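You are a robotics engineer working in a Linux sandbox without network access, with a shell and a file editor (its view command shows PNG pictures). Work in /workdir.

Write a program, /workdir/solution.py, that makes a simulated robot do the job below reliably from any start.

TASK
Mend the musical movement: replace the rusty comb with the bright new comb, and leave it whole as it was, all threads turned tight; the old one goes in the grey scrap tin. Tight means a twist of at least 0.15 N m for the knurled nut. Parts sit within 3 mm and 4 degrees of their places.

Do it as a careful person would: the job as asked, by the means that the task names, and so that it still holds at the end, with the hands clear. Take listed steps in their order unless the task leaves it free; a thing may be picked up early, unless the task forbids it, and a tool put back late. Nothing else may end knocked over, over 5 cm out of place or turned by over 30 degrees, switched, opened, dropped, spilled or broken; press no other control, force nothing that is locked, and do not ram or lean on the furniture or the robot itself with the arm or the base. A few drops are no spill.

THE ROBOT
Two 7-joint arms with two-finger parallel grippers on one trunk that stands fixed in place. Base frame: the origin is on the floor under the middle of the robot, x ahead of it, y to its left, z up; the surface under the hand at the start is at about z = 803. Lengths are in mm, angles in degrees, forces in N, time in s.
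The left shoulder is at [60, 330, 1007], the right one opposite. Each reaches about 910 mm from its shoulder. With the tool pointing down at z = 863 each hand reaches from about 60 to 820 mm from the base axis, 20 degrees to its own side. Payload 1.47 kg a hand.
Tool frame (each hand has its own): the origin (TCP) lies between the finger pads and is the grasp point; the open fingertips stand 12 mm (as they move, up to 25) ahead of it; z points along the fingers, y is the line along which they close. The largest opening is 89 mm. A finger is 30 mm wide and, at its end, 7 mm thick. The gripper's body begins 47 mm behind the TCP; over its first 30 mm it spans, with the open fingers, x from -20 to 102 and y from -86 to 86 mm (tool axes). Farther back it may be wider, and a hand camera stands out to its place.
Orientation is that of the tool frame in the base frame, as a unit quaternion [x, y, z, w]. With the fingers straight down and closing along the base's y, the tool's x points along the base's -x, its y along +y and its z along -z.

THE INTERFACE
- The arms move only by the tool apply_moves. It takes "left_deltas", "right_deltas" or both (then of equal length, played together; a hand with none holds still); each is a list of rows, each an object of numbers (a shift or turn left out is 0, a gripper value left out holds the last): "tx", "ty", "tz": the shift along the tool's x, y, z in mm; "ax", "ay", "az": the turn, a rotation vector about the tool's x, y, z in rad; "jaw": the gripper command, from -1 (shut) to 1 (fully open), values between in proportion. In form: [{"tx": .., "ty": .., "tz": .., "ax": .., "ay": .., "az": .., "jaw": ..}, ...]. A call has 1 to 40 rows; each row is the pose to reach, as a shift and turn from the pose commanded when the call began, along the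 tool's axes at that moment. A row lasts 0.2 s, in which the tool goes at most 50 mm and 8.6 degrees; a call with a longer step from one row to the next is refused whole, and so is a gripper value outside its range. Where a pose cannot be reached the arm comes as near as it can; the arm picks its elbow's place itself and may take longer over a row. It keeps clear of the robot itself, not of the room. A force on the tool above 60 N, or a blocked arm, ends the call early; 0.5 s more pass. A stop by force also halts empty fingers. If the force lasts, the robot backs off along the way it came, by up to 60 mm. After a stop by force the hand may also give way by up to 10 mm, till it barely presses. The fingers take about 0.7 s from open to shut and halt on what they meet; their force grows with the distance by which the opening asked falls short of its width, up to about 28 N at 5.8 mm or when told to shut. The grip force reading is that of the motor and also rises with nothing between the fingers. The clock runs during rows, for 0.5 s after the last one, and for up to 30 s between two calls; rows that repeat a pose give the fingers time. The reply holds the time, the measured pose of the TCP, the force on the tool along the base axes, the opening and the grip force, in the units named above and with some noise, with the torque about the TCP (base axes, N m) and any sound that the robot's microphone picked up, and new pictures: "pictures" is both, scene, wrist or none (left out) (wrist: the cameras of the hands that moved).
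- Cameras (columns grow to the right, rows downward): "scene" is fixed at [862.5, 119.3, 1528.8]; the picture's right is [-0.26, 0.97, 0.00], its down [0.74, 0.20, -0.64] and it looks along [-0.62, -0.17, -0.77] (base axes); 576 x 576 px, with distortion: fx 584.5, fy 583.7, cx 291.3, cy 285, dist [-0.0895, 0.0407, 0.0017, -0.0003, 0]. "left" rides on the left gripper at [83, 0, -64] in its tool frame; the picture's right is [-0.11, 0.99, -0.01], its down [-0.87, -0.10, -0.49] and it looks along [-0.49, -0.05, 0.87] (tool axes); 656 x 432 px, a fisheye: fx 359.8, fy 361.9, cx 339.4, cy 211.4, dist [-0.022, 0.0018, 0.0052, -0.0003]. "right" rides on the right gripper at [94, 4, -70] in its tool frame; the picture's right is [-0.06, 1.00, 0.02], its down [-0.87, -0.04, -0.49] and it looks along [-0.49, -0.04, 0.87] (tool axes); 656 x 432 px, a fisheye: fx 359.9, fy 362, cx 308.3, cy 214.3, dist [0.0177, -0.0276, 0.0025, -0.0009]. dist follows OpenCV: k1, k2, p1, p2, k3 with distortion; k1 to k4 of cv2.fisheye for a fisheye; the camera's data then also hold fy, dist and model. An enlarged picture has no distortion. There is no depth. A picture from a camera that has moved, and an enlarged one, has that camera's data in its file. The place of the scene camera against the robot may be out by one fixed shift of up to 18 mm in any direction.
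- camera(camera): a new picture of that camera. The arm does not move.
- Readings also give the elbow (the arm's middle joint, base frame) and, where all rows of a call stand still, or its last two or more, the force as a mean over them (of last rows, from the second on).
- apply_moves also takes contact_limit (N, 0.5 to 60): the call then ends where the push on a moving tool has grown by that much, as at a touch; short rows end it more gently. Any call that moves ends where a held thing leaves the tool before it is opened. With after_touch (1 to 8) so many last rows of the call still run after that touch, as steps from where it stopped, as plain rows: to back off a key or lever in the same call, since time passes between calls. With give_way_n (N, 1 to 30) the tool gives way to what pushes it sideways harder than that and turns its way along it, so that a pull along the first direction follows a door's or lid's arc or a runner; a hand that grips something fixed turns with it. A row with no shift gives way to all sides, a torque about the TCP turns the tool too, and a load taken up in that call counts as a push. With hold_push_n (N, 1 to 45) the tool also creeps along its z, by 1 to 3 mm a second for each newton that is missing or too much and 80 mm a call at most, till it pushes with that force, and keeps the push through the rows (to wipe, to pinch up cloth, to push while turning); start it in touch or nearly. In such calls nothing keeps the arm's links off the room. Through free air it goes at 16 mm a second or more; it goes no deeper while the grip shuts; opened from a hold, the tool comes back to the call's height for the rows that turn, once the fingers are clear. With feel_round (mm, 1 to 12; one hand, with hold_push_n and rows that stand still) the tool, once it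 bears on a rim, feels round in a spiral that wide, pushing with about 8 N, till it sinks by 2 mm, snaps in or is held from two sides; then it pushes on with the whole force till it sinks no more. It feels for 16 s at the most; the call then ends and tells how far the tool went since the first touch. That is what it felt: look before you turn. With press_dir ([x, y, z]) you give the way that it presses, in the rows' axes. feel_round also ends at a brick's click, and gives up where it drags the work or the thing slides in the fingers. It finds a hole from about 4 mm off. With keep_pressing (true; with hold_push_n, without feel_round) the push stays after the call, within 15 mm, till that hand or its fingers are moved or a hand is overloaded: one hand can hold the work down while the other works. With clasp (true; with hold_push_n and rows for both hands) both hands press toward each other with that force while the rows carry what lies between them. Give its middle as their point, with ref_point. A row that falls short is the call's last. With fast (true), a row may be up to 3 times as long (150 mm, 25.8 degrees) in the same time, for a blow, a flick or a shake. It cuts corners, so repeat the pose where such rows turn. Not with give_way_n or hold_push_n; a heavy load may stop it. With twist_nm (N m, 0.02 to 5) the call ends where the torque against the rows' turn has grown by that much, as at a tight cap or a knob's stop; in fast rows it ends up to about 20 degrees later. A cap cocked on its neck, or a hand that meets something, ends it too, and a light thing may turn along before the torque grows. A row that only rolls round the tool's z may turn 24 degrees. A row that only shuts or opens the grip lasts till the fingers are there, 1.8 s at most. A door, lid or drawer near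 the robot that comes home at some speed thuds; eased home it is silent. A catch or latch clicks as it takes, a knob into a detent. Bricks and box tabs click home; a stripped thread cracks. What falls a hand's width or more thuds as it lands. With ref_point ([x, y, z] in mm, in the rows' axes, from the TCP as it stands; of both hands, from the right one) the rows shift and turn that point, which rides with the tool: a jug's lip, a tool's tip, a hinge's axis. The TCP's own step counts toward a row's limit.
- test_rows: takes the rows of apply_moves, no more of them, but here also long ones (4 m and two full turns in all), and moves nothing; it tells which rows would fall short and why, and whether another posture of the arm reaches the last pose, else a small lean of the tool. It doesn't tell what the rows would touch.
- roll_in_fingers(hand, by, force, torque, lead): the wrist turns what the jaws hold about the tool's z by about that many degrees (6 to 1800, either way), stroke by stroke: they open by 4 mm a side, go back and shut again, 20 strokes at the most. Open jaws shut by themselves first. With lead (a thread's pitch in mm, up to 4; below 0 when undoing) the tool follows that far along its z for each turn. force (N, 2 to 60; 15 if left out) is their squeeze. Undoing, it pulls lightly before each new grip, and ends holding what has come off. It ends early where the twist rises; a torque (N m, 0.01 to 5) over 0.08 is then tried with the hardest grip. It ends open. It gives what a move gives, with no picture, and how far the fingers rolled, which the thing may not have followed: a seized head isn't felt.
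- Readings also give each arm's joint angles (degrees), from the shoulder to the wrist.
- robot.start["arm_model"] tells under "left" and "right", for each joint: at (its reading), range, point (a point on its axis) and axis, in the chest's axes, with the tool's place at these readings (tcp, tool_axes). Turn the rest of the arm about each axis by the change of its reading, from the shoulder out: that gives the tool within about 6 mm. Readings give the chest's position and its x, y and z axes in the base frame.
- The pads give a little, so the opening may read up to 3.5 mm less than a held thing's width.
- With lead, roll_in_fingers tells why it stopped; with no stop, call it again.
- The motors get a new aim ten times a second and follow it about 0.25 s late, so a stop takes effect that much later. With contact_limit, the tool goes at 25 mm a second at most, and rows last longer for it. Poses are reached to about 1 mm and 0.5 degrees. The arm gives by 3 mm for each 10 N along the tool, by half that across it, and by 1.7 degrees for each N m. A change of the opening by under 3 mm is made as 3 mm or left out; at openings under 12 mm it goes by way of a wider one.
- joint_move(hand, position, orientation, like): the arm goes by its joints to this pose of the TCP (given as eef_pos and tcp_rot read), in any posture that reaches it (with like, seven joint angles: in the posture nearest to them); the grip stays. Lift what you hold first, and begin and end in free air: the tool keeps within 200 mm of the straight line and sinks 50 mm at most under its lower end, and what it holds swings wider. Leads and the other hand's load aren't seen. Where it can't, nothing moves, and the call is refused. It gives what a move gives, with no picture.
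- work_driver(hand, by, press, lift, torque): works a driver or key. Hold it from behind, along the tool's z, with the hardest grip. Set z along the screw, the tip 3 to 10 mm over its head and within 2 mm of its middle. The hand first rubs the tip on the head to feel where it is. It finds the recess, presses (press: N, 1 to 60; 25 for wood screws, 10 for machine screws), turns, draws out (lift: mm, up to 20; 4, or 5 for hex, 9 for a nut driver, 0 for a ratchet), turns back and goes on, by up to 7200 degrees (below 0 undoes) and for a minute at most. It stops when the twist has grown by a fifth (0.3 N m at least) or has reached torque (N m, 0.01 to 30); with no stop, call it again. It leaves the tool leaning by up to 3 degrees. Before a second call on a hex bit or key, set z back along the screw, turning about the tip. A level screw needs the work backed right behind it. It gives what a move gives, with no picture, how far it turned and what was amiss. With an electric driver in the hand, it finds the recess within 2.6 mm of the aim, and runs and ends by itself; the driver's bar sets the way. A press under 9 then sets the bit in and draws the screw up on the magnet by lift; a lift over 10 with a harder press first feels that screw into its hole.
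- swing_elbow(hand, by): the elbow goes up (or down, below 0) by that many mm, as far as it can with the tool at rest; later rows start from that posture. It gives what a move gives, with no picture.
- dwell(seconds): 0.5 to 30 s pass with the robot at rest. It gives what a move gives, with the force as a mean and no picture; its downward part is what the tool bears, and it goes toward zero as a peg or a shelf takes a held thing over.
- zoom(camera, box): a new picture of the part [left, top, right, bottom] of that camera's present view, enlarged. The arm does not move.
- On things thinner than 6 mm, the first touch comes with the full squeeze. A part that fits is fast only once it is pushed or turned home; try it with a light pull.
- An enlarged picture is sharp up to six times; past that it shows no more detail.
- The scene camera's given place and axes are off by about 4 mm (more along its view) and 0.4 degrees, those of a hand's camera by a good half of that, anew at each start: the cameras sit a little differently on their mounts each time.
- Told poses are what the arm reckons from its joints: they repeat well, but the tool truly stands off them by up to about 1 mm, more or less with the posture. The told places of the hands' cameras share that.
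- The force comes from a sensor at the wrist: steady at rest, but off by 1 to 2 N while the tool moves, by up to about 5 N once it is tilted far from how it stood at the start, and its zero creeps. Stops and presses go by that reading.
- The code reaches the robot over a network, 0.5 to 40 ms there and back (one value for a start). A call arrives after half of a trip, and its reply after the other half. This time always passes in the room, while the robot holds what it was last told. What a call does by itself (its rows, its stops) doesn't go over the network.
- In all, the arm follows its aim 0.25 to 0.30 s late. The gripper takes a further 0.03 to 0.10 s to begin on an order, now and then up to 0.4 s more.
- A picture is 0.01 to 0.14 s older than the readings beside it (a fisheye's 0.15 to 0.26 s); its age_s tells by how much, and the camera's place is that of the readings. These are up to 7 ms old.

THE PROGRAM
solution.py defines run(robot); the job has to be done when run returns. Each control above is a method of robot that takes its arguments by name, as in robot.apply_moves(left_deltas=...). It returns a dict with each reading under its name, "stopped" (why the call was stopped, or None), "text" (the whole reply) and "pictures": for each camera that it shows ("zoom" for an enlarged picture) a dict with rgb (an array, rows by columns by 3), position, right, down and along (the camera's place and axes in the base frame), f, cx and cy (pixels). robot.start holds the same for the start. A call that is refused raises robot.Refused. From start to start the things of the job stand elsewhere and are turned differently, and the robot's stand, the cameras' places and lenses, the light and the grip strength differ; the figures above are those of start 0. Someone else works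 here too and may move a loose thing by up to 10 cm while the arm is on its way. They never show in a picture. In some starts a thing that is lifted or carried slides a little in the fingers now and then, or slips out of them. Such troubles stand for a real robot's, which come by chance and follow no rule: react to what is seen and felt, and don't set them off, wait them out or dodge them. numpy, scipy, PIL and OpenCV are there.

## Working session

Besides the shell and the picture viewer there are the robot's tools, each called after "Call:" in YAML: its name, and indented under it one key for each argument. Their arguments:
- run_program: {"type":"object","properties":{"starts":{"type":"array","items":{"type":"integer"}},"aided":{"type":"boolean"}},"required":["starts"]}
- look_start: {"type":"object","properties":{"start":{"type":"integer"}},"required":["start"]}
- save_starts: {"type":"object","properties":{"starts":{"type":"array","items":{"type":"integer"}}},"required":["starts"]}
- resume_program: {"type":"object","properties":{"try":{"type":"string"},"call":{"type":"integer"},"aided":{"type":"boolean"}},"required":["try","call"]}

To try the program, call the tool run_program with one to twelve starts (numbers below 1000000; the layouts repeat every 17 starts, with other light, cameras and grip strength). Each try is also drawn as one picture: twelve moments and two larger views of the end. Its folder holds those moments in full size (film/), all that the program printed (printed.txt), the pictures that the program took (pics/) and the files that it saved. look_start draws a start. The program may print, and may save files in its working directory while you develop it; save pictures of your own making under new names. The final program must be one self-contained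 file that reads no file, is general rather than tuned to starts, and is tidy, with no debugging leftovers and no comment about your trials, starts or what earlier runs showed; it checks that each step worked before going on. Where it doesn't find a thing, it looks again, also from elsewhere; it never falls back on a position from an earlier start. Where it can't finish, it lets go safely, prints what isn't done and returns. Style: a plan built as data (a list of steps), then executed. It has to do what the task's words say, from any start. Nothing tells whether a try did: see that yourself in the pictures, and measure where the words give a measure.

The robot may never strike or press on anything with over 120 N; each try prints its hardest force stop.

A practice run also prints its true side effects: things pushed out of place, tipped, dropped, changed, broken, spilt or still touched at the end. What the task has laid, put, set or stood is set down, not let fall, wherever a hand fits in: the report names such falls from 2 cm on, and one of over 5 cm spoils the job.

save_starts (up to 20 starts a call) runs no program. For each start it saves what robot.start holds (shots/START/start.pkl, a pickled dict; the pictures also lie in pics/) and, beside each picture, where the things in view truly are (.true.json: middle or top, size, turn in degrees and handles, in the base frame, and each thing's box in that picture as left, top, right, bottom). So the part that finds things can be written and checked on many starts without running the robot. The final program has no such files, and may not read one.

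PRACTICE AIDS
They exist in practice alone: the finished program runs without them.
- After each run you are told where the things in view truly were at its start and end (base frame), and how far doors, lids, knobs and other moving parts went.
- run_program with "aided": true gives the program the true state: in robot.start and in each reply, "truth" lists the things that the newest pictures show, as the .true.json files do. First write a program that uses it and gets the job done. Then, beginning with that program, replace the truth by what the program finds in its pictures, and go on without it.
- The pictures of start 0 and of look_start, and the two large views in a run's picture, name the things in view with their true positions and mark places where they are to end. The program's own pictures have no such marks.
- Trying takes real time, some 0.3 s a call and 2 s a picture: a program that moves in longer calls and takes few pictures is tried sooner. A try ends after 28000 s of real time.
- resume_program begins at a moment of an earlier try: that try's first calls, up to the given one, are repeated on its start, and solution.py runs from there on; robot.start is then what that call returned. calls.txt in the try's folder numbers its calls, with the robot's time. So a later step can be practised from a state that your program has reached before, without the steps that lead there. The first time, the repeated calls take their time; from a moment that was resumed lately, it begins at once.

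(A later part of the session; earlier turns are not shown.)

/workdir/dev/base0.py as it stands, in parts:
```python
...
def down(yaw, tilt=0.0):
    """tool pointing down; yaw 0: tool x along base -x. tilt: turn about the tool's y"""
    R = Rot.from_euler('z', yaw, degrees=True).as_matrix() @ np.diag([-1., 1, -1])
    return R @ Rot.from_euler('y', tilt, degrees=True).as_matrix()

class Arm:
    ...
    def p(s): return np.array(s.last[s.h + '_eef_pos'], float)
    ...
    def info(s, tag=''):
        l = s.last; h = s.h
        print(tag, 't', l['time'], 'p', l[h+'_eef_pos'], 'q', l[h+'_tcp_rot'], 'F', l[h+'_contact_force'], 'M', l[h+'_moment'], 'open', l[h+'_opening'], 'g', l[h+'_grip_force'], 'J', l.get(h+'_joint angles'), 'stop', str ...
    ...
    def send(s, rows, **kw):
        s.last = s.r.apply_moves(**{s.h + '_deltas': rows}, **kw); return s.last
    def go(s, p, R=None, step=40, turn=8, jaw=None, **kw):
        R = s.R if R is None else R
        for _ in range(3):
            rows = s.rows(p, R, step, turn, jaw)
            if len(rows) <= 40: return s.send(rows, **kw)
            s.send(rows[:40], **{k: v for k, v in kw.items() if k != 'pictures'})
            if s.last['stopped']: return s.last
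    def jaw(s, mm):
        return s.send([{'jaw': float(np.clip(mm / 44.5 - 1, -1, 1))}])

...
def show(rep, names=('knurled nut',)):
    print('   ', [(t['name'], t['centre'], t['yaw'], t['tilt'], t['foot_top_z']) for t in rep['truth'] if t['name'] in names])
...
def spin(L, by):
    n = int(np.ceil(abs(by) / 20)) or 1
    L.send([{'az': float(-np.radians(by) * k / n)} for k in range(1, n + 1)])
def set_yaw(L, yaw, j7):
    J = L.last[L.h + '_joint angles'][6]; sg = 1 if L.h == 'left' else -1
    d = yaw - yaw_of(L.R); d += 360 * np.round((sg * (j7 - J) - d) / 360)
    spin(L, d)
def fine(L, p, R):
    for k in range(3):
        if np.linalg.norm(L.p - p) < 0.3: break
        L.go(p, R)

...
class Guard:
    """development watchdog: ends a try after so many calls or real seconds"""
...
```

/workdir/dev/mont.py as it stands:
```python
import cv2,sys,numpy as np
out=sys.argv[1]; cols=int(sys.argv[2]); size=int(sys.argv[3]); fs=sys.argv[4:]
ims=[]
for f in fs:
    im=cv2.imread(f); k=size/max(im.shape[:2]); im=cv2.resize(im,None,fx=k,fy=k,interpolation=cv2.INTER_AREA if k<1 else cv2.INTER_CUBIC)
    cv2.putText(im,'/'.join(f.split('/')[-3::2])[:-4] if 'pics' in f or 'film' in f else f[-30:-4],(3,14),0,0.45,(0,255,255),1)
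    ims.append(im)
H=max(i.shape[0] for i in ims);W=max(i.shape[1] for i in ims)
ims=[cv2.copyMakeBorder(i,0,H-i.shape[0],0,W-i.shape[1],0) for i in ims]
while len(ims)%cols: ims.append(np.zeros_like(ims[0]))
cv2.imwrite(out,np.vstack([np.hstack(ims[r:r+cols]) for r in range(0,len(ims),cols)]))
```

View /workdir/dev/v.png

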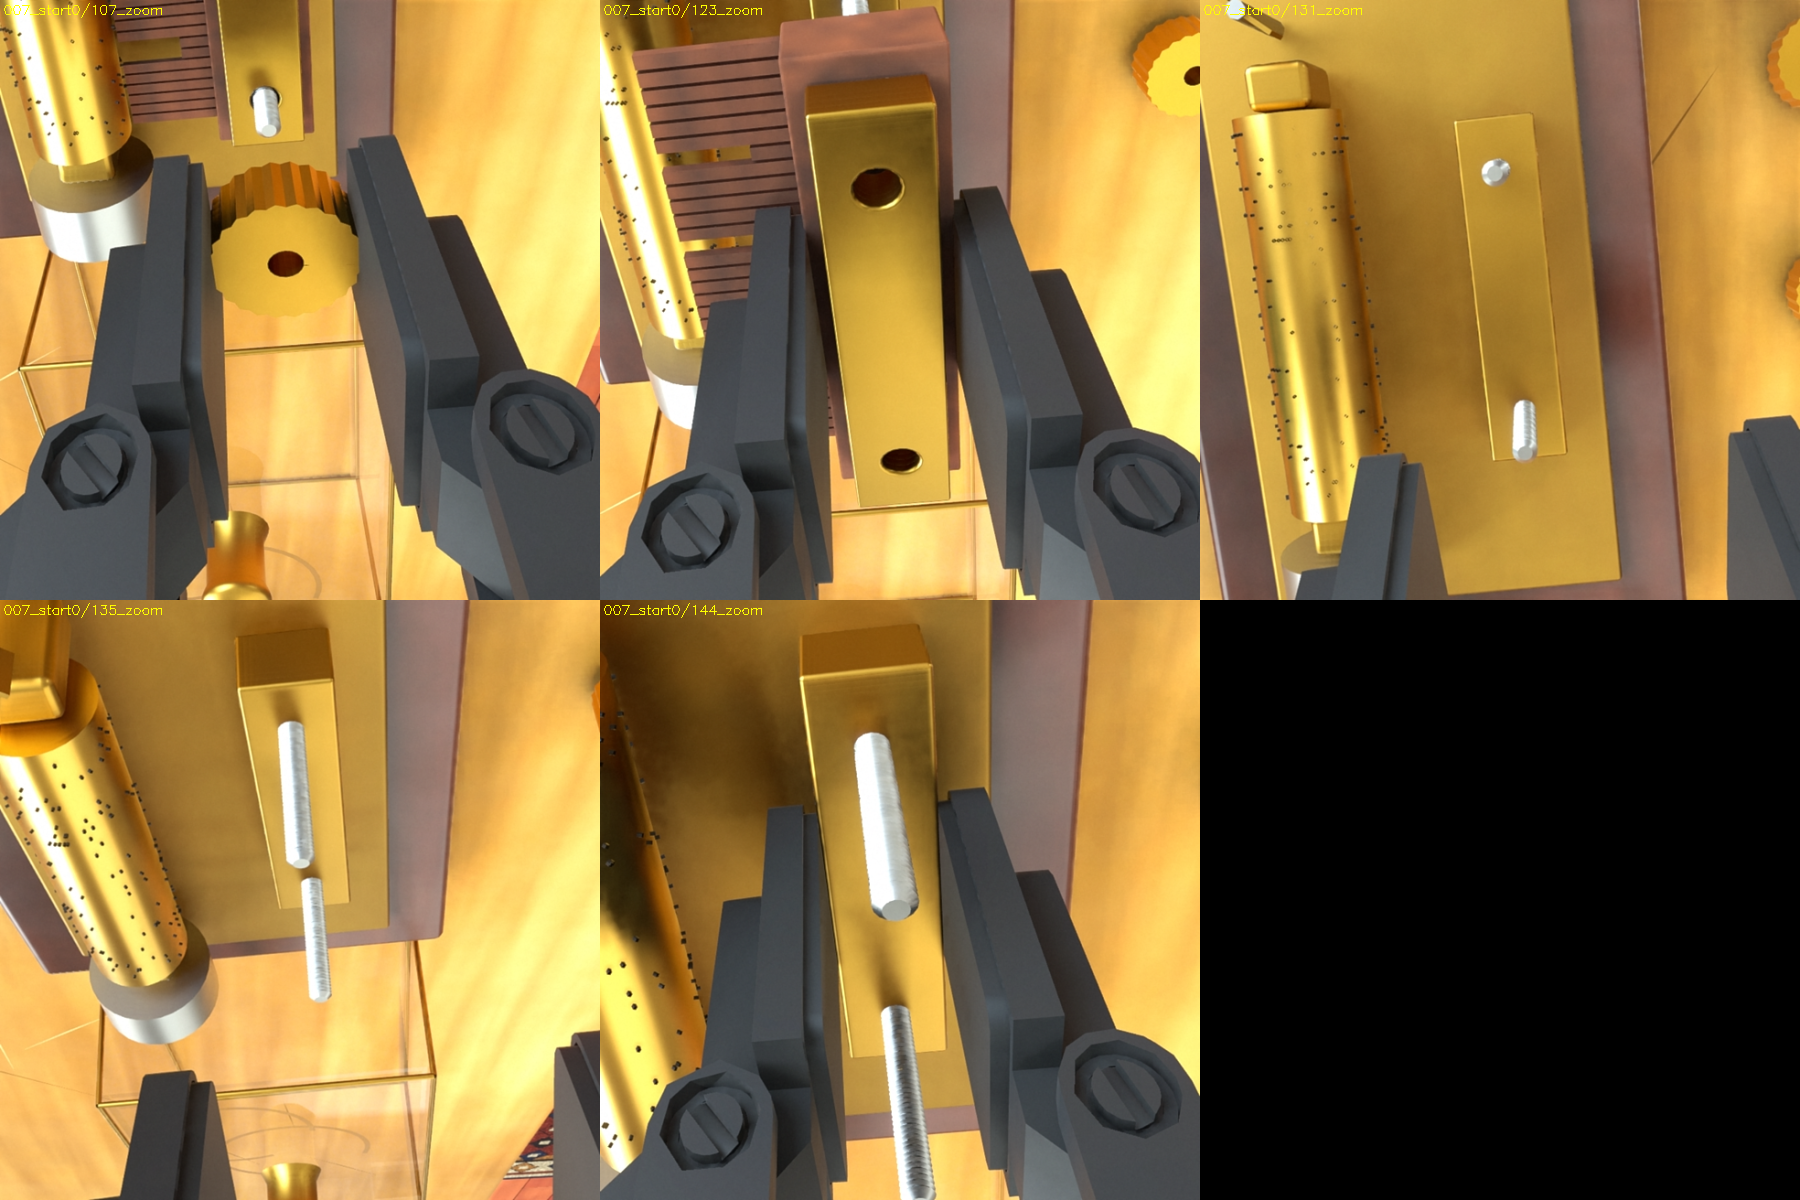

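```bash
cd /workdir; ls . dev runs; cat runs/007_start0/calls.txt | tail -32; cat dev/base0.py | sed -n 15,45p
```

```text
.:
dev
pics
runs
shots
solution.py
start0

dev:
base0.py
guard.py
m1.png
m2.png
mont.py
ortho0.py
truth.py
v.png

runs:
002_start0
004_start0
005_start0
006_start0
007_start0
92 302.0 s apply_moves
93 303.2 s apply_moves
94 304.1 s apply_moves
95 304.9 s apply_moves
96 305.7 s apply_moves
97 306.5 s apply_moves
98 310.8 s apply_moves
99 311.6 s apply_moves
100 312.6 s apply_moves
101 317.2 s apply_moves
102 317.2 s zoom
103 318.6 s apply_moves
104 319.7 s apply_moves
105 321.3 s apply_moves
106 322.3 s apply_moves
107 323.5 s apply_moves
108 325.7 s apply_moves
109 326.7 s dwell
110 326.7 s zoom
111 329.5 s apply_moves
112 330.5 s dwell
113 330.5 s zoom
114 332.7 s apply_moves
115 334.5 s apply_moves
116 335.3 s apply_moves
117 336.1 s apply_moves
118 336.8 s apply_moves
119 341.8 s apply_moves
120 342.6 s apply_moves
121 343.6 s apply_moves
122 343.6 s zoom
123 344.9 s apply_moves
    def R(s): return Rot.from_quat(s.last[s.h + '_tcp_rot']).as_matrix()
    def info(s, tag=''):
        l = s.last; h = s.h
        print(tag, 't', l['time'], 'p', l[h+'_eef_pos'], 'q', l[h+'_tcp_rot'], 'F', l[h+'_contact_force'], 'M', l[h+'_moment'], 'open', l[h+'_opening'], 'g', l[h+'_grip_force'], 'J', l.get(h+'_joint angles'), 'stop', str(l['stopped'])[:70], 'real', round(_time.time()-s.r._t0))
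    def rows(s, p, R, step=40, turn=8, jaw=None):
        R0 = s.R
        d = R0.T @ (np.array(p, float) - s.p); w = Rot.from_matrix(R0.T @ R).as_rotvec()
        n = max(1, int(np.ceil(max(np.linalg.norm(d) / step, np.degrees(np.linalg.norm(w)) / turn))))
        out = []
        for k in range(1, n + 1):
            r = dict(zip(('tx','ty','tz','ax','ay','az'), map(float, np.r_[d, w] * k / n)))
            if jaw is not None: r['jaw'] = jaw
            out.append(r)
        return out
    def send(s, rows, **kw):
        s.last = s.r.apply_moves(**{s.h + '_deltas': rows}, **kw); return s.last
    def go(s, p, R=None, step=40, turn=8, jaw=None, **kw):
        R = s.R if R is None else R
        for _ in range(3):
            rows = s.rows(p, R, step, turn, jaw)
            if len(rows) <= 40: return s.send(rows, **kw)
            s.send(rows[:40], **{k: v for k, v in kw.items() if k != 'pictures'})
            if s.last['stopped']: return s.last
    def jaw(s, mm):
        return s.send([{'jaw': float(np.clip(mm / 44.5 - 1, -1, 1))}])

def things(reply, name):
    return [t for t in reply['truth'] if t['name'] == name]

def show(rep, names=('knurled nut',)):
    print('   ', [(t['name'], t['centre'], t['yaw'], t['tilt'], t['foot_top_z']) for t in rep['truth'] if t['name'] in names])
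```

```bash
cd /workdir; cat dev/base0.py - > solution.py <<'E'
def run(robot):
    robot = Guard(robot, 200, 700)
    L = Arm(robot, 'left'); R = down(44)
    c = np.array([526.4, 47.5, 0])
    fine(L, c + [0,0,905], R)
    L.go(c + [0,0,866], R, step=1.5, contact_limit=4); L.info('comb back')
    if L.p[2] > 873: return
    L.jaw(28); L.go(c + [0,0,878], R); fine(L, c + [0,0,878], R); L.jaw(0); L.info('bar')
    def probe(c, ztop, zbot, offs):
        for d in offs:
            L.go([L.p[0], L.p[1], ztop], R, step=2, contact_limit=6)
            if L.last['stopped']: L.info('stuck'); return False
            q = c + R @ [d[0], d[1], 0]
            fine(L, q + [0,0,ztop], R)
            L.go(q + [0,0,zbot], R, step=1, contact_limit=4); L.info(str(d))
        return True
    if not probe(c, 899, 874, [(3,0), (-3,0), (0,2.2), (0,-2.2), (2,0), (-2,0), (0,1.3), (0,0)]): return
    show(robot.zoom(camera='left', box=[250,172,490,412]), ('brass clamp bar', 'musical movement'))
    if L.p[2] > 880: return
    L.jaw(36); L.go(c + [0,0,925], R)
    L.go([480.3,114.9,925], R); L.go([480.3,114.9,850], R); fine(L, [480.3,114.9,850], R); L.go([480.3,114.9,830], R, step=3); L.jaw(0); L.info('nut')
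    L.go([480.3,114.9,915], R)
    n = np.array([545.4, 66.4, 0])
    L.go(n + [0,0,915], R)
    if not probe(n, 902, 886, [(3,0), (0,2.2), (0,-2.2), (2,0), (-2,0), (0,1.3), (0,0)]): return
    show(robot.zoom(camera='left', box=[250,172,490,412]), ('knurled nut', 'musical movement'))
    if L.p[2] > 895: return
    L.jaw(31); spin(L, 130 - L.last['left_joint angles'][6]); L.info('begin')
    for k in range(10):
        rows = [{'jaw': -1}] + [{'az': 0.418 * i, 'tz': 0.053 * i + (0.5 if k == 0 else 0)} for i in range(1, 12)]
        try: L.send(rows, twist_nm=0.08)
        except robot.Refused as e:
            print(e); L.send([{'jaw': -1}, {'tz': 0.5}] + rows[1:], twist_nm=0.08)
        L.info('turned')
        if L.last['stopped']: print(L.last['text']); break
        L.send([{'jaw': 31 / 44.5 - 1}] + [{'az': -0.418 * i} for i in range(1, 12)])
    show(robot.zoom(camera='left', box=[250,172,490,412]), ('knurled nut', 'musical movement'))
    L.jaw(31); spin(L, 60 - L.last['left_joint angles'][6]); L.jaw(0); L.info('regrip')
    for k in range(12):
        L.send([{'az': 0.035}, {'az': 0.07}, {'az': 0.07}]); L.info('tw')
        if abs(L.last['left_moment'][2]) > 0.24: break
    L.jaw(31)
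    show(robot.camera(camera='left'), ('knurled nut', 'musical movement'))
E
```

```text
(no output)
```

Call:
resume_program:
  try: "007_start0"
  call: 102
  aided: true

```text
start 0: the program ran to its end; ended at 437 s after 92 calls; force stops 0; side effects: movement nut0 is still touched; picture: runs/008_start0/film.png
truly, at the start (base frame, mm): bright new comb middle [331.0, -24.0, 808.0], turned -134.0 degrees; brass clamp bar middle [527.0, 48.0, 857.0], turned -136.0 degrees; clear dust cover middle [543.0, 31.0, 865.0], turned -136.0 degrees; knurled nut middle [546.0, 66.0, 867.0], turned -136.0 degrees; knurled nut middle [508.0, 29.0, 867.0], turned -136.0 degrees; rusty comb middle [534.0, 41.0, 847.0], turned -136.0 degrees; scrap tin top [407.0, -115.0, 807.0], turned -156.0 degrees; lighter trigger middle [528.0, -201.0, 833.0], slid to -0.0 (shut 0.0, open 3.0); grey scrap tin middle [407.0, -115.0, 814.0], turned -156.0 degrees; long gas lighter middle [507.0, -224.0, 815.0], turned -132.0 degrees; candle snuffer middle [593.0, -287.0, 821.0], turned -123.0 degrees; pillar candle middle [617.0, -389.0, 840.0], turned -149.0 degrees; musical movement middle [543.0, 31.0, 837.0], turned -136.0 degrees; plant jug middle [719.0, -94.0, 863.0], turned -83.0 degrees; pillar candle middle [763.0, -328.0, 850.0], turned -136.0 degrees
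truly, at the end (base frame, mm): bright new comb middle [331.0, -24.0, 808.0], turned -134.0 degrees; brass clamp bar middle [525.0, 50.0, 857.0], turned -135.0 degrees; clear dust cover middle [670.0, 160.0, 843.0], turned -136.0 degrees; knurled nut middle [546.0, 67.0, 878.0], turned 32.0 degrees; knurled nut middle [441.0, 75.0, 809.0], turned 43.0 degrees; rusty comb middle [533.0, 43.0, 847.0], turned -135.0 degrees; scrap tin top [407.0, -115.0, 807.0], turned -156.0 degrees; musical movement middle [542.0, 33.0, 837.0], turned -135.0 degrees; plant jug middle [719.0, -94.0, 863.0], turned -83.0 degrees; grey scrap tin middle [407.0, -115.0, 814.0], turned -156.0 degrees; music box crank middle [783.0, -21.0, 827.0], turned to -0.0 degrees (shut 0.0, open 360.0); long gas lighter middle [507.0, -224.0, 815.0], turned -132.0 degrees; lighter trigger middle [528.0, -201.0, 833.0], slid to -0.0 (shut 0.0, open 3.0); candle snuffer middle [593.0, -287.0, 821.0], turned -123.0 degrees; walnut music box middle [899.0, -52.0, 839.0], turned 165.0 degrees
truly, parts that move: lighter trigger slides from 0 (shut) to 3 (open) mm: -0 at the start, -0 to -0 on the way, -0 at the end; music box crank turns from 0 (shut) to 360 (open) degrees: -0 at the start, -0 to -0 on the way, -0 at the end; music box lid turns from 0 (shut) to 100 (open) degrees: -0 at the start, -0 to -0 on the way, -0 at the end
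pen 15.2 g 27.3 J [12.7, 20.7, 20.5, 106.8, -8.7, 54.2, -99.2] stop stopped in row 25 (left hand): the force on the tool changed by as muc real 69
    [('brass clamp bar', [527.0, 49.0, 857.0], -136.0, 0, [853.0, 861.0]), ('musical movement', [543.0, 33.0, 837.0], -136.0, 0, [803.0, 871.0])]
nut t 396.1 p [480.3, 114.9, 830.2] q [-0.375, 0.927, -0.002, 0.0] F [0.6, -0.1, 0.2] M [0.0, 0.09, 0.0] open 22.3 g 27.7 J [7.9, 12.5, 19.4, 126.9, -6.0, 41.4, -104.5] stop None real 77
(3, 0) t 404.9 p [543.2, 63.9, 898.5] q [-0.376, 0.927, 0.002, 0.001] F [0.2, 0.0, 0.7] M [0.01, 0.07, 0.0] open 22.1 g 28.3 J [10.9, 20.4, 20.4, 103.5, -8.5, 57.6, -101.2] stop stopped in row 8 (left hand): the force on the tool changed by as much real 86
(0, 2.2) t 411.4 p [543.7, 68.4, 891.5] q [-0.373, 0.928, -0.001, 0.0] F [0.5, 0.0, 0.4] M [-0.08, 0.03, 0.02] open 22.1 g 27.5 J [10.2, 20.4, 20.4, 104.7, -8.4, 56.2, -102.1] stop stopped in row 13 (left hand): the force on the tool changed by as muc real 95
(0, -2.2) t 416.0 p [547.4, 64.4, 898.3] q [-0.373, 0.928, -0.001, 0.0] F [0.3, 0.0, 0.6] M [0.0, 0.05, 0.01] open 22.1 g 28.2 J [10.5, 20.9, 20.5, 102.8, -8.5, 57.7, -101.9] stop stopped in row 8 (left hand): the force on the tool changed by as much real 101
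(2, 0) t 420.5 p [544.3, 65.0, 898.3] q [-0.377, 0.926, -0.001, 0.0] F [0.4, 0.1, 0.7] M [0.0, 0.08, 0.0] open 22.1 g 27.7 J [10.5, 20.4, 20.5, 103.6, -8.4, 57.4, -101.3] stop stopped in row 7 (left hand): the force on the tool changed by as much real 106
(-2, 0) t 426.0 p [547.2, 67.6, 898.5] q [-0.373, 0.928, 0.002, 0.001] F [0.3, 0.1, 0.4] M [-0.01, 0.07, 0.0] open 22.1 g 27.4 J [10.3, 20.8, 20.4, 102.9, -8.7, 58.0, -102.0] stop stopped in row 8 (left hand): the force on the tool changed by as much real 113
(0, 1.3) t 431.5 p [544.9, 66.8, 898.5] q [-0.373, 0.928, -0.001, 0.0] F [0.4, 0.2, 0.8] M [-0.01, 0.09, 0.01] open 22.1 g 27.9 J [10.1, 20.3, 20.7, 103.7, -8.2, 57.3, -102.2] stop stopped in row 9 (left hand): the force on the tool changed by as much real 120
(0, 0) t 437.0 p [545.6, 66.2, 898.5] q [-0.377, 0.926, -0.001, -0.001] F [0.3, -0.1, 0.5] M [0.03, 0.06, 0.01] open 22.1 g 28.0 J [10.2, 20.5, 20.6, 103.4, -8.3, 57.5, -101.6] stop stopped in row 8 (left hand): the force on the tool changed by as much real 127
    [('knurled nut', [546.0, 67.0, 878.0], 32.0, 0, [871.0, 884.0]), ('knurled nut', [441.0, 75.0, 809.0], 43.0, 0, [803.0, 816.0]), ('musical movement', [542.0, 33.0, 837.0], -135.0, 0, [803.0, 871.0])]
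```

```bash
cd /workdir; d=$(ls -d runs/* | tail -1); echo $d; grep -vE "^(right_|chest)" $d/printed.txt | sed -e 's/the force on the tool[^0-9]*real/real/' -e 's/J \[[^]]*\]//' ; python3 dev/mont.py dev/v.png 3 500 $d/pics/*zoom.png
```

```text
runs/008_start0
comb back t 325.3 p [526.6, 47.5, 870.8] q [-0.373, 0.928, 0.004, 0.0] F [0.2, 0.1, -1.7] M [0.0, 0.06, 0.0] open 20.7 g 28.3  stop stopped in row 26 (left hand): real 10
bar t 329.0 p [526.6, 47.8, 878.0] q [-0.377, 0.926, 0.0, -0.001] F [-0.3, 0.3, 0.4] M [0.0, 0.03, -0.01] open 15.2 g 28.1  stop None real 13
(3, 0) t 336.0 p [524.7, 45.0, 896.2] q [-0.373, 0.928, 0.0, -0.001] F [0.1, 0.1, 0.1] M [0.0, 0.01, 0.0] open 15.2 g 28.3  stop stopped in row 7 (left hand): real 20
(-3, 0) t 341.2 p [529.1, 50.0, 896.1] q [-0.373, 0.928, 0.0, -0.001] F [0.2, -0.2, 0.4] M [0.06, 0.01, 0.01] open 15.2 g 28.0  stop stopped in row 7 (left hand): real 25
(0, 2.2) t 349.3 p [525.6, 48.9, 878.1] q [-0.373, 0.928, 0.0, -0.001] F [0.0, -0.2, 0.2] M [0.03, 0.0, 0.01] open 15.2 g 28.1  stop stopped in row 25 (left hand): real 33
(0, -2.2) t 356.5 p [528.4, 46.2, 896.3] q [-0.373, 0.928, 0.0, -0.001] F [0.2, 0.0, 0.6] M [0.02, 0.02, 0.0] open 15.2 g 28.2  stop stopped in row 8 (left hand): real 40
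(2, 0) t 361.6 p [525.0, 45.7, 896.1] q [-0.377, 0.926, 0.0, -0.001] F [0.6, 0.2, 0.5] M [0.01, 0.09, 0.01] open 15.2 g 27.7  stop stopped in row 7 (left hand): real 45
(-2, 0) t 366.9 p [526.8, 48.5, 895.5] q [-0.373, 0.928, 0.001, -0.001] F [-0.1, -0.2, -0.1] M [0.02, 0.06, 0.01] open 15.2 g 28.2  stop stopped in row 7 (left hand): real 50
(0, 1.3) t 375.8 p [525.7, 48.3, 878.1] q [-0.376, 0.927, 0.0, -0.001] F [0.0, 0.0, 0.5] M [0.03, 0.01, -0.01] open 15.2 g 28.3  stop stopped in row 25 (left hand): real 58
(0, 0) t 386.5 p [526.1, 48.0, 877.9] q [-0.372, 0.928, 0.001, -0.001] F [0.1, 0.2, 0.5] M [0.02, 0.04, 0.02] open 15.2 g 27.3  stop stopped in row 25 (left hand): real 69
    [('brass clamp bar', [527.0, 49.0, 857.0], -136.0, 0, [853.0, 861.0]), ('musical movement', [543.0, 33.0, 837.0], -136.0, 0, [803.0, 871.0])]
nut t 396.1 p [480.3, 114.9, 830.2] q [-0.375, 0.927, -0.002, 0.0] F [0.6, -0.1, 0.2] M [0.0, 0.09, 0.0] open 22.3 g 27.7  stop None real 77
(3, 0) t 404.9 p [543.2, 63.9, 898.5] q [-0.376, 0.927, 0.002, 0.001] F [0.2, 0.0, 0.7] M [0.01, 0.07, 0.0] open 22.1 g 28.3  stop stopped in row 8 (left hand): real 86
(0, 2.2) t 411.4 p [543.7, 68.4, 891.5] q [-0.373, 0.928, -0.001, 0.0] F [0.5, 0.0, 0.4] M [-0.08, 0.03, 0.02] open 22.1 g 27.5  stop stopped in row 13 (left hand): real 95
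(0, -2.2) t 416.0 p [547.4, 64.4, 898.3] q [-0.373, 0.928, -0.001, 0.0] F [0.3, 0.0, 0.6] M [0.0, 0.05, 0.01] open 22.1 g 28.2  stop stopped in row 8 (left hand): real 101
(2, 0) t 420.5 p [544.3, 65.0, 898.3] q [-0.377, 0.926, -0.001, 0.0] F [0.4, 0.1, 0.7] M [0.0, 0.08, 0.0] open 22.1 g 27.7  stop stopped in row 7 (left hand): real 106
(-2, 0) t 426.0 p [547.2, 67.6, 898.5] q [-0.373, 0.928, 0.002, 0.001] F [0.3, 0.1, 0.4] M [-0.01, 0.07, 0.0] open 22.1 g 27.4  stop stopped in row 8 (left hand): real 113
(0, 1.3) t 431.5 p [544.9, 66.8, 898.5] q [-0.373, 0.928, -0.001, 0.0] F [0.4, 0.2, 0.8] M [-0.01, 0.09, 0.01] open 22.1 g 27.9  stop stopped in row 9 (left hand): real 120
(0, 0) t 437.0 p [545.6, 66.2, 898.5] q [-0.377, 0.926, -0.001, -0.001] F [0.3, -0.1, 0.5] M [0.03, 0.06, 0.01] open 22.1 g 28.0  stop stopped in row 8 (left hand): real 127
    [('knurled nut', [546.0, 67.0, 878.0], 32.0, 0, [871.0, 884.0]), ('knurled nut', [441.0, 75.0, 809.0], 43.0, 0, [803.0, 816.0]), ('musical movement', [542.0, 33.0, 837.0], -135.0, 0, [803.0, 871.0])]
```

```bash
cd /workdir; grep -n "411.4" runs/008_start0/calls.txt; cat dev/base0.py - > solution.py <<'E'
def run(robot):
    robot = Guard(robot, 120, 500)
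    L = Arm(robot, 'left'); R = down(44); L.info()
    if L.p[2] > 895: return
    L.jaw(31); spin(L, 130 - L.last['left_joint angles'][6]); L.info('begin')
    for k in range(10):
        rows = [{'jaw': -1}] + [{'az': 0.418 * i, 'tz': 0.053 * i} for i in range(1, 12)]
        L.send(rows, twist_nm=0.08)
        L.info('turned')
        if L.last['stopped']: print(L.last['stopped']); break
        L.send([{'jaw': 31 / 44.5 - 1}] + [{'az': -0.418 * i} for i in range(1, 12)])
    show(robot.zoom(camera='left', box=[250,172,490,412]), ('knurled nut', 'musical movement'))
    L.jaw(31); spin(L, 60 - L.last['left_joint angles'][6]); L.jaw(0); L.info('regrip')
    for k in range(12):
        L.send([{'az': 0.035}, {'az': 0.07}, {'az': 0.07}]); L.info('tw')
        if abs(L.last['left_moment'][2]) > 0.27: break
    L.jaw(31)
    show(robot.camera(camera='left'), ('knurled nut', 'musical movement'))
    L.go(L.p + [0, 0, 50]); set_yaw(L, 44, -100); fine(L, [520, 60, 940], R); L.last = robot.dwell(seconds=1)
    cp, cR = L.p, L.R
    for d in ([0,0,-20], [30,0,0], [-30,0,0], [0,30,0], [0,-30,0], [1,0,0], [-1,0,0], [0,1,0], [0,-1,0], [0,0,20], [0,0,-10], [0,0,-10], [100,50,0], [-100,-50,0]):
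        t = cR.T @ d; n = int(np.ceil(np.linalg.norm(d) / 20))
        L.send([dict(tx=t[0]*k/n, ty=t[1]*k/n, tz=t[2]*k/n) for k in range(1, n + 1)]); cp = cp + d
        e = L.p - cp; L.last = robot.dwell(seconds=0.5)
        print(d, e.round(1), (L.p - cp).round(1), np.degrees(Rot.from_matrix(L.R @ cR.T).as_rotvec()).round(2))
    print(robot.test_rows(left_deltas=[dict(tx=-50.*k) for k in range(1, 8)]))
E
```

```text
171:171 411.4 s apply_moves
```

Call:
resume_program:
  try: "008_start0"
  call: 171
  aided: true

```text
start 0: the program ran to its end; ended at 514 s after 68 calls; force stops 0; side effects: none; picture: runs/009_start0/film.png
truly, at the start (base frame, mm): bright new comb middle [331.0, -24.0, 808.0], turned -134.0 degrees; brass clamp bar middle [527.0, 48.0, 857.0], turned -136.0 degrees; clear dust cover middle [543.0, 31.0, 865.0], turned -136.0 degrees; knurled nut middle [546.0, 66.0, 867.0], turned -136.0 degrees; knurled nut middle [508.0, 29.0, 867.0], turned -136.0 degrees; rusty comb middle [534.0, 41.0, 847.0], turned -136.0 degrees; scrap tin top [407.0, -115.0, 807.0], turned -156.0 degrees; lighter trigger middle [528.0, -201.0, 833.0], slid to -0.0 (shut 0.0, open 3.0); grey scrap tin middle [407.0, -115.0, 814.0], turned -156.0 degrees; long gas lighter middle [507.0, -224.0, 815.0], turned -132.0 degrees; candle snuffer middle [593.0, -287.0, 821.0], turned -123.0 degrees; pillar candle middle [617.0, -389.0, 840.0], turned -149.0 degrees; musical movement middle [543.0, 31.0, 837.0], turned -136.0 degrees; plant jug middle [719.0, -94.0, 863.0], turned -83.0 degrees; pillar candle middle [763.0, -328.0, 850.0], turned -136.0 degrees
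truly, at the end (base frame, mm): bright new comb middle [331.0, -24.0, 808.0], turned -134.0 degrees; brass clamp bar middle [521.0, 56.0, 857.0], turned -154.0 degrees; clear dust cover middle [671.0, 160.0, 843.0], turned -136.0 degrees; knurled nut middle [545.0, 69.0, 867.0], turned 25.0 degrees; knurled nut middle [441.0, 75.0, 809.0], turned 43.0 degrees; rusty comb middle [526.0, 47.0, 847.0], turned -154.0 degrees; scrap tin top [407.0, -115.0, 807.0], turned -156.0 degrees; musical movement middle [532.0, 35.0, 837.0], turned -154.0 degrees; grey scrap tin middle [407.0, -115.0, 814.0], turned -156.0 degrees; plant jug middle [719.0, -94.0, 863.0], turned -83.0 degrees; long gas lighter middle [507.0, -224.0, 815.0], turned -132.0 degrees; lighter trigger middle [528.0, -201.0, 833.0], slid to -0.0 (shut 0.0, open 3.0); candle snuffer middle [593.0, -287.0, 821.0], turned -123.0 degrees; walnut music box middle [899.0, -52.0, 839.0], turned 165.0 degrees
truly, parts that move: lighter trigger slides from 0 (shut) to 3 (open) mm: -0 at the start, -0 to -0 on the way, -0 at the end; music box crank turns from 0 (shut) to 360 (open) degrees: -0 at the start, -0 to -0 on the way, -0 at the end; music box lid turns from 0 (shut) to 100 (open) degrees: -0 at the start, -0 to -0 on the way, -0 at the end
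y 8.0 mm and 0.0 degrees; no clear posture reaches the last pose from here; it does with the tool turned by [0.0, -15.0, 0.0] degrees about the base axes)', 'left hand would fall short': 'row 7 (row 7: the arm is stretched; short by 8.0 mm and 0.0 degrees; no clear posture reaches the last pose from here; it does with the tool turned by [0.0, -15.0, 0.0] degrees about the base axes)', 'truth': [{'name': 'bright new comb', 'centre': [331.0, -24.0, 808.0], 'size': [83.0, 41.0, 11.0], 'yaw': -134.0, 'tilt': 0, 'foot_top_z': [803.0, 814.0]}, {'name': 'brass clamp bar', 'centre': [521.0, 56.0, 857.0], 'size': [76.0, 15.0, 8.0], 'yaw': -154.0, 'tilt': 0, 'foot_top_z': [853.0, 861.0]}, {'name': 'clear dust cover', 'centre': [671.0, 160.0, 843.0], 'size': [160.0, 94.0, 82.0], 'yaw': -136.0, 'tilt': 0, 'foot_top_z': [803.0, 884.0]}, {'name': 'knurled nut', 'centre': [545.0, 69.0, 867.0], 'size': [23.0, 23.0, 13.0], 'yaw': 25.0, 'tilt': 0, 'foot_top_z': [860.0, 874.0]}, {'name': 'knurled nut', 'centre': [441.0, 75.0, 809.0], 'size': [23.0, 23.0, 13.0], 'yaw': 43.0, 'tilt': 0, 'foot_top_z': [803.0, 816.0]}, {'name': 'rusty comb', 'centre': [526.0, 47.0, 847.0], 'size': [83.0, 41.0, 11.0], 'yaw': -154.0, 'tilt': 0, 'foot_top_z': [842.0, 853.0]}, {'name': 'scrap tin', 'top': [407.0, -115.0, 807.0], 'size': [129.0, 92.0], 'yaw': -156.0}, {'name': 'musical movement', 'centre': [532.0, 35.0, 837.0], 'size': [186.0, 118.0, 68.0], 'yaw': -154.0, 'tilt': 0, 'foot_top_z': [803.0, 871.0]}, {'name': 'grey scrap tin', 'centre': [407.0, -115.0, 814.0], 'size': [134.0, 98.0, 22.0], 'yaw': -156.0, 'tilt': 0, 'foot_top_z': [803.0, 825.0]}, {'name': 'plant jug', 'centre': [719.0, -94.0, 863.0], 'size': [124.0, 82.0, 121.0], 'yaw': -83.0, 'tilt': 0, 'foot_top_z': [803.0, 923.0]}, {'name': 'long gas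 lighter', 'centre': [507.0, -224.0, 815.0], 'size': [253.0, 30.0, 24.0], 'yaw': -132.0, 'tilt': 0, 'foot_top_z': [803.0, 827.0], 'handles': [[563.0, -162.0, 815.0]]}, {'name': 'lighter trigger', 'centre': [528.0, -201.0, 833.0], 'handles': [[528.0, -201.0, 836.0]], 'moves': 'slides', 'axis': [0.0, 0.0, -1.0], 'now': -0.0, 'shut_open': [0.0, 3.0]}, {'name': 'candle snuffer', 'centre': [593.0, -287.0, 821.0], 'size': [235.0, 39.0, 38.0], 'yaw': -123.0, 'tilt': 0, 'foot_top_z': [802.0, 841.0], 'handles': [[632.0, -227.0, 813.0]]}, {'name': 'walnut music box', 'centre': [899.0, -52.0, 839.0], 'size': [163.0, 106.0, 72.0], 'yaw': 165.0, 'tilt': 0, 'foot_top_z': [803.0, 875.0]}], 'pictures': {}}
```

```bash
cd /workdir; d=$(ls -d runs/* | tail -1); echo $d; grep -vE "^(right_|chest)" $d/printed.txt | sed -e 's/the force on the tool[^0-9]*real/real/' -e 's/q \[[^]]*\]//'
```

```text
runs/009_start0
 t 411.4 p [543.8, 68.5, 891.6]  F [0.5, 0.0, 0.4] M [-0.08, 0.03, 0.02] open 22.1 g 28.1 J [10.2, 20.4, 20.4, 104.7, -8.4, 56.2, -102.1] stop stopped in row 13 (left hand): real 0
begin t 415.3 p [544.5, 68.4, 891.6]  F [0.3, 0.1, -0.3] M [-0.02, 0.04, 0.02] open 31.3 g 0.0 J [37.4, 19.8, -10.1, 104.5, 4.2, 56.1, 121.7] stop None real 3
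turned t 418.9 p [543.8, 68.0, 891.2]  F [0.8, 0.2, -0.1] M [0.04, 0.07, 0.0] open 22.8 g 28.5 J [4.2, 21.5, 27.3, 104.5, -11.6, 56.6, -130.9] stop None real 10
turned t 426.0 p [544.3, 68.0, 890.6]  F [2.4, 0.2, -0.1] M [0.04, 0.04, -0.01] open 22.8 g 27.5 J [5.1, 21.7, 26.4, 104.1, -11.6, 57.0, -131.1] stop None real 20
turned t 433.1 p [544.4, 68.4, 890.4]  F [1.8, 0.4, 0.4] M [0.04, 0.11, -0.01] open 22.3 g 28.3 J [6.2, 21.4, 25.1, 104.3, -10.8, 56.6, -131.6] stop None real 30
turned t 440.2 p [544.5, 68.1, 889.8]  F [0.2, 0.6, 0.2] M [-0.02, 0.0, -0.01] open 22.1 g 27.7 J [6.4, 21.6, 24.9, 104.2, -10.7, 56.7, -131.7] stop None real 41
turned t 447.4 p [544.4, 68.1, 888.6]  F [0.8, -0.2, 0.2] M [0.04, 0.07, 0.02] open 22.3 g 27.7 J [6.3, 21.5, 24.9, 104.5, -10.8, 56.3, -131.8] stop None real 52
turned t 454.1 p [544.4, 68.0, 888.4]  F [0.5, 0.1, 0.0] M [-0.06, 0.04, -0.01] open 22.8 g 28.1 J [6.6, 21.6, 24.6, 104.3, -10.5, 56.5, -131.9] stop None real 62
turned t 460.1 p [544.4, 68.3, 887.8]  F [0.4, 0.0, 0.2] M [0.11, -0.02, -0.09] open 22.8 g 28.2 J [14.8, 20.4, 15.3, 104.6, -6.5, 55.8, -53.7] stop stopped in row 11 (left hand): the torque grew by the amount asked; th real 70
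stopped in row 11 (left hand): the torque grew by the amount asked; the commanded pose is now the measured one
    [('knurled nut', [545.0, 69.0, 867.0], 68.0, 0, [860.0, 874.0]), ('knurled nut', [441.0, 75.0, 809.0], 43.0, 0, [803.0, 816.0]), ('musical movement', [542.0, 33.0, 837.0], -136.0, 0, [803.0, 871.0])]
regrip t 463.8 p [544.4, 68.3, 887.8]  F [0.2, 0.3, 0.3] M [0.04, 0.13, 0.01] open 22.3 g 27.8 J [28.5, 19.8, 0.0, 104.7, -0.5, 55.5, 55.9] stop None real 75
tw t 465.0 p [544.5, 68.3, 887.8]  F [-0.5, 0.7, 1.5] M [0.08, 0.16, 0.09] open 22.3 g 27.5 J [28.0, 19.8, 0.6, 104.8, -0.5, 55.4, 51.9] stop None real 78
tw t 466.2 p [544.5, 68.3, 887.8]  F [1.4, -0.5, 0.1] M [0.19, 0.17, 0.06] open 22.3 g 28.1 J [27.5, 19.8, 1.1, 104.8, -0.8, 55.4, 48.1] stop None real 80
tw t 467.3 p [544.6, 68.3, 887.8]  F [-0.9, 0.4, 0.6] M [-0.07, -0.04, 0.16] open 22.3 g 28.5 J [27.0, 19.8, 1.7, 104.8, -1.0, 55.4, 44.5] stop None real 83
tw t 468.5 p [544.7, 68.3, 887.8]  F [1.0, -1.1, 0.3] M [0.03, 0.05, 0.22] open 22.3 g 28.0 J [26.5, 19.8, 2.2, 104.8, -1.2, 55.4, 40.7] stop None real 85
tw t 469.7 p [544.8, 68.3, 887.8]  F [-0.1, 0.4, 0.7] M [0.03, 0.1, 0.19] open 22.1 g 27.5 J [25.9, 19.8, 2.8, 104.8, -1.4, 55.3, 36.6] stop None real 88
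tw t 470.9 p [544.5, 68.4, 887.8]  F [-0.3, 0.8, 0.8] M [-0.04, -0.04, 0.24] open 22.1 g 28.3 J [25.3, 19.9, 3.4, 104.6, -1.3, 55.7, 32.8] stop None real 90
tw t 472.1 p [544.6, 68.7, 888.1]  F [0.4, 0.2, 0.5] M [0.0, 0.14, 0.22] open 22.1 g 27.6 J [24.8, 19.9, 4.0, 104.5, -1.6, 55.7, 28.8] stop None real 93
tw t 473.2 p [544.3, 68.8, 888.1]  F [2.6, -0.1, 0.1] M [0.21, 0.02, 0.13] open 22.1 g 27.7 J [24.3, 19.8, 4.5, 104.7, -1.8, 55.6, 24.9] stop None real 96
tw t 474.4 p [544.1, 68.2, 888.1]  F [0.5, -0.3, 0.1] M [0.19, -0.09, 0.16] open 22.1 g 28.3 J [23.8, 19.9, 5.1, 104.7, -2.0, 55.6, 21.1] stop None real 99
tw t 475.6 p [544.2, 68.2, 888.1]  F [0.6, 0.5, 0.5] M [0.07, 0.08, 0.26] open 22.1 g 27.9 J [23.3, 19.9, 5.7, 104.7, -2.3, 55.6, 17.1] stop None real 102
tw t 476.8 p [544.4, 68.4, 888.1]  F [0.3, 0.1, 0.2] M [-0.04, 0.07, 0.01] open 22.1 g 28.2 J [22.8, 19.9, 6.2, 104.7, -2.5, 55.6, 13.4] stop None real 104
tw t 477.9 p [544.5, 68.0, 887.8]  F [0.8, -0.7, 0.4] M [0.19, -0.11, 0.18] open 22.1 g 27.5 J [22.3, 19.9, 6.8, 104.7, -2.7, 55.5, 9.4] stop None real 107
    [('knurled nut', [545.0, 69.0, 867.0], 25.0, 0, [860.0, 874.0]), ('knurled nut', [441.0, 75.0, 809.0], 43.0, 0, [803.0, 816.0]), ('musical movement', [532.0, 35.0, 837.0], -154.0, 0, [803.0, 871.0])]
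[0, 0, -20] [-0.7  0.1 -0.1] [-0.8  0.5 -0.2] [ 0.51 -0.04  0.  ]
[30, 0, 0] [0.1 0.1 0.5] [-0.4  0.2  0.2] [ 0.51 -0.04  0.  ]
[-30, 0, 0] [-0.1  0.3  0.1] [0.1 0.1 0. ] [ 0.51 -0.04  0.  ]
[0, 30, 0] [-0.1  0.6  0.4] [0.  0.5 0. ] [ 0.51 -0.04  0.  ]
[0, -30, 0] [-0.2  0.5  0.5] [-0.4  0.7  0.3] [ 0.51 -0.04  0.  ]
[1, 0, 0] [0.  0.3 0. ] [-0.1  0.4 -0.1] [ 0.51 -0.04  0.  ]
[-1, 0, 0] [ 0.1 -0.2 -0.1] [ 0.1 -0.1 -0.2] [ 0.51 -0.04  0.  ]
[0, 1, 0] [-0.4  0.  -0.2] [-0.4 -0.1 -0.3] [ 0.51 -0.04  0.  ]
[0, -1, 0] [-0.1  0.1 -0.2] [ 0.   0.1 -0.2] [ 0.51 -0.04  0.  ]
[0, 0, 20] [-0.5  0.6 -0.1] [-0.4  0.5 -0.3] [ 0.51 -0.04  0.  ]
[0, 0, -10] [-0.2  0.5 -0.5] [-0.3  0.5 -0.4] [ 0.51 -0.04  0.  ]
[0, 0, -10] [-0.3  0.2 -0.3] [-0.4  0.4 -0.3] [ 0.51 -0.04  0.  ]
[100, 50, 0] [0.  0.3 0.3] [-0.2  0.1  0.5] [ 0.51 -0.04  0.  ]
[-100, -50, 0] [-0.5  0.9 -0.4] [-0.3  0.9 -0.6] [ 0.51 -0.04  0.  ]
{'stopped': None, 'text': 'left hand would fall short: row 7 (row 7: the arm is stretched; short by 8.0 mm and 0.0 degrees; no clear posture reaches the last pose from here; it does with the tool turned by [0.0, -15.0, 0.0] degrees about the base axes)', 'left hand would fall short': 'row 7 (row 7: the arm is stretched; short by 8.0 mm and 0.0 degrees; no clear posture reaches the last pose from here; it does with the tool turned by [0.0, -15.0, 0.0] degrees about the base axes)', 'truth': [{'name': 'bright new comb', 'centre': [331.0, -24.0, 808.0], 'size': [83.0, 41.0, 11.0], 'yaw': -134.0, 'tilt': 0, 'foot_top_z': [803.0, 814.0]}, {'name': 'brass clamp bar', 'centre': [521.0, 56.0, 857.0], 'size': [76.0, 15.0, 8.0], 'yaw': -154.0, 'tilt': 0, 'foot_top_z': [853.0, 861.0]}, {'name': 'clear dust cover', 'centre': [671.0, 160.0, 843.0], 'size': [160.0, 94.0, 82.0], 'yaw': -136.0, 'tilt':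 0, 'foot_top_z': [803.0, 884.0]}, {'name': 'knurled nut', 'centre': [545.0, 69.0, 867.0], 'size': [23.0, 23.0, 13.0], 'yaw': 25.0, 'tilt': 0, 'foot_top_z': [860.0, 874.0]}, {'name': 'knurled nut', 'centre': [441.0, 75.0, 809.0], 'size': [23.0, 23.0, 13.0], 'yaw': 43.0, 'tilt': 0, 'foot_top_z': [803.0, 816.0]}, {'name': 'rusty comb', 'centre': [526.0, 47.0, 847.0], 'size': [83.0, 41.0, 11.0], 'yaw': -154.0, 'tilt': 0, 'foot_top_z': [842.0, 853.0]}, {'name': 'scrap tin', 'top': [407.0, -115.0, 807.0], 'size': [129.0, 92.0], 'yaw': -156.0}, {'name': 'musical movement', 'centre': [532.0, 35.0, 837.0], 'size': [186.0, 118.0, 68.0], 'yaw': -154.0, 'tilt': 0, 'foot_top_z': [803.0, 871.0]}, {'name': 'grey scrap tin', 'centre': [407.0, -115.0, 814.0], 'size': [134.0, 98.0, 22.0], 'yaw': -156.0, 'tilt': 0, 'foot_top_z': [803.0, 825.0]}, {'name': 'plant jug', 'centre': [719.0, -94.0, 863.0], 'size': [124.0, 82.0, 121.0], 'yaw': -83.0, 'tilt': 0, 'foot_top_z': [803.0, 923.0]}, {'name': 'long gas lighter', 'centre': [507.0, -224.0, 815.0], 'size': [253.0, 30.0, 24.0], 'yaw': -132.0, 'tilt': 0, 'foot_top_z': [803.0, 827.0], 'handles': [[563.0, -162.0, 815.0]]}, {'name': 'lighter trigger', 'centre': [528.0, -201.0, 833.0], 'handles': [[528.0, -201.0, 836.0]], 'moves': 'slides', 'axis': [0.0, 0.0, -1.0], 'now': -0.0, 'shut_open': [0.0, 3.0]}, {'name': 'candle snuffer', 'centre': [593.0, -287.0, 821.0], 'size': [235.0, 39.0, 38.0], 'yaw': -123.0, 'tilt': 0, 'foot_top_z': [802.0, 841.0], 'handles': [[632.0, -227.0, 813.0]]}, {'name': 'walnut music box', 'centre': [899.0, -52.0, 839.0], 'size': [163.0, 106.0, 72.0], 'yaw': 165.0, 'tilt': 0, 'foot_top_z': [803.0, 875.0]}], 'pictures': {}}
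```

```bash
cd /workdir
python3 - <<'E'
import pickle,json,numpy as np
from scipy.spatial.transform import Rotation as Rot
np.set_printoptions(precision=2,suppress=True)
s=pickle.load(open('shots/0/start.pkl','rb')); m=s['arm_model']['left']
def fk(J):
    R=np.eye(3);t=np.zeros(3)
    for a,a0,p,ax in zip(J,m['at'],m['point'],m['axis']):
        Q=Rot.from_rotvec(np.radians(a-a0)*np.array(ax)/np.linalg.norm(ax)).as_matrix()
        t=t+R@(p-Q@p);R=R@Q
    return R@m['tcp']+t+s['chest position'],R@np.array(m['tool_axes']).T
def cam(j): return np.array(j['position']),np.array([j['right'],j['down'],j['along']]).T
p0,R0=fk(m['at']);c0,C0=cam(s['pictures']['left']);M=R0.T@C0;mt=R0.T@(c0-p0);print(mt,p0,s['left_eef_pos'])
for J,f,p,q in [([5.3,22.5,18.9,92.1,11.6,74.8,-116.7],'007_start0/pics/131',[539.6,72.1,950.3],[-0.367,0.914,-0.064,-0.161]),([31.2,12.8,20.2,108.0,-37.3,67.8,-67.7],'007_start0/pics/135',[472.2,8.5,949.1],[-0.364,0.895,0.096,0.24]),([14.3,22.2,18.6,107.4,-8.4,52.1,-99.2],'007_start0/pics/144',[526.5,47.9,860.7],[-0.374,0.928,0.001,-0.003]),([13.1,18.2,20.1,104.6,-7.2,58.3,-100.3],'007_start0/pics/123',[527.0,48.5,909.7],[-0.373,0.928,-0.001,0.0]),([33.4,16.9,0.4,107.3,0.3,55.7,74.6],'005_start0/pics/055',[507.0,29.6,896.9],[0.937,0.35,-0.003,0.003]),([97.0,-24.6,-43.0,144.0,-25.5,46.8,-154.7],'002_start0/pics/011',[306.5,17.5,928.8],[0.39,0.916,-0.034,0.084])]:
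    c,C=cam(json.load(open(f'runs/{f}_zoom.json')));R=C@M.T;pf,Rf=fk(J)
    print('fk-read',pf-p,'cam-read',c-R@mt-p,'fkrot',np.degrees(Rot.from_matrix(Rf@R.T).as_rotvec()),'quat',np.degrees(Rot.from_matrix(Rot.from_quat(q).as_matrix()@R.T).as_rotvec()))
E
```

```text
[ 82.86   0.76 -62.66] [ 354.6  165.  1144.7] [354.6, 165.3, 1144.3]
fk-read [ 0.1  -0.03 -0.28] cam-read [ 0.19 -0.26  0.45] fkrot [-0.    0.05  0.01] quat [-0.01  0.03 -0.05]
fk-read [ 0.03 -0.71  0.63] cam-read [ 0.02 -0.58  0.39] fkrot [-0.1   0.02  0.04] quat [ 0.01  0.   -0.  ]
fk-read [-0.17 -0.18 -0.08] cam-read [ 0.15 -0.03  0.33] fkrot [-0.02  0.12  0.06] quat [ 0.03  0.02 -0.01]
fk-read [-0.24 -0.34 -0.03] cam-read [ 0.23 -0.18  0.07] fkrot [ 0.01  0.04 -0.09] quat [0.01 0.09 0.06]
fk-read [0.08 0.04 0.16] cam-read [-0.06  0.09  0.06] fkrot [-0.05 -0.08  0.  ] quat [-0.14 -0.   -0.02]
fk-read [-0.41  0.01 -0.13] cam-read [-0.04 -0.2  -0.15] fkrot [ 0.06 -0.   -0.06] quat [-0.03 -0.04  0.1 ]
```

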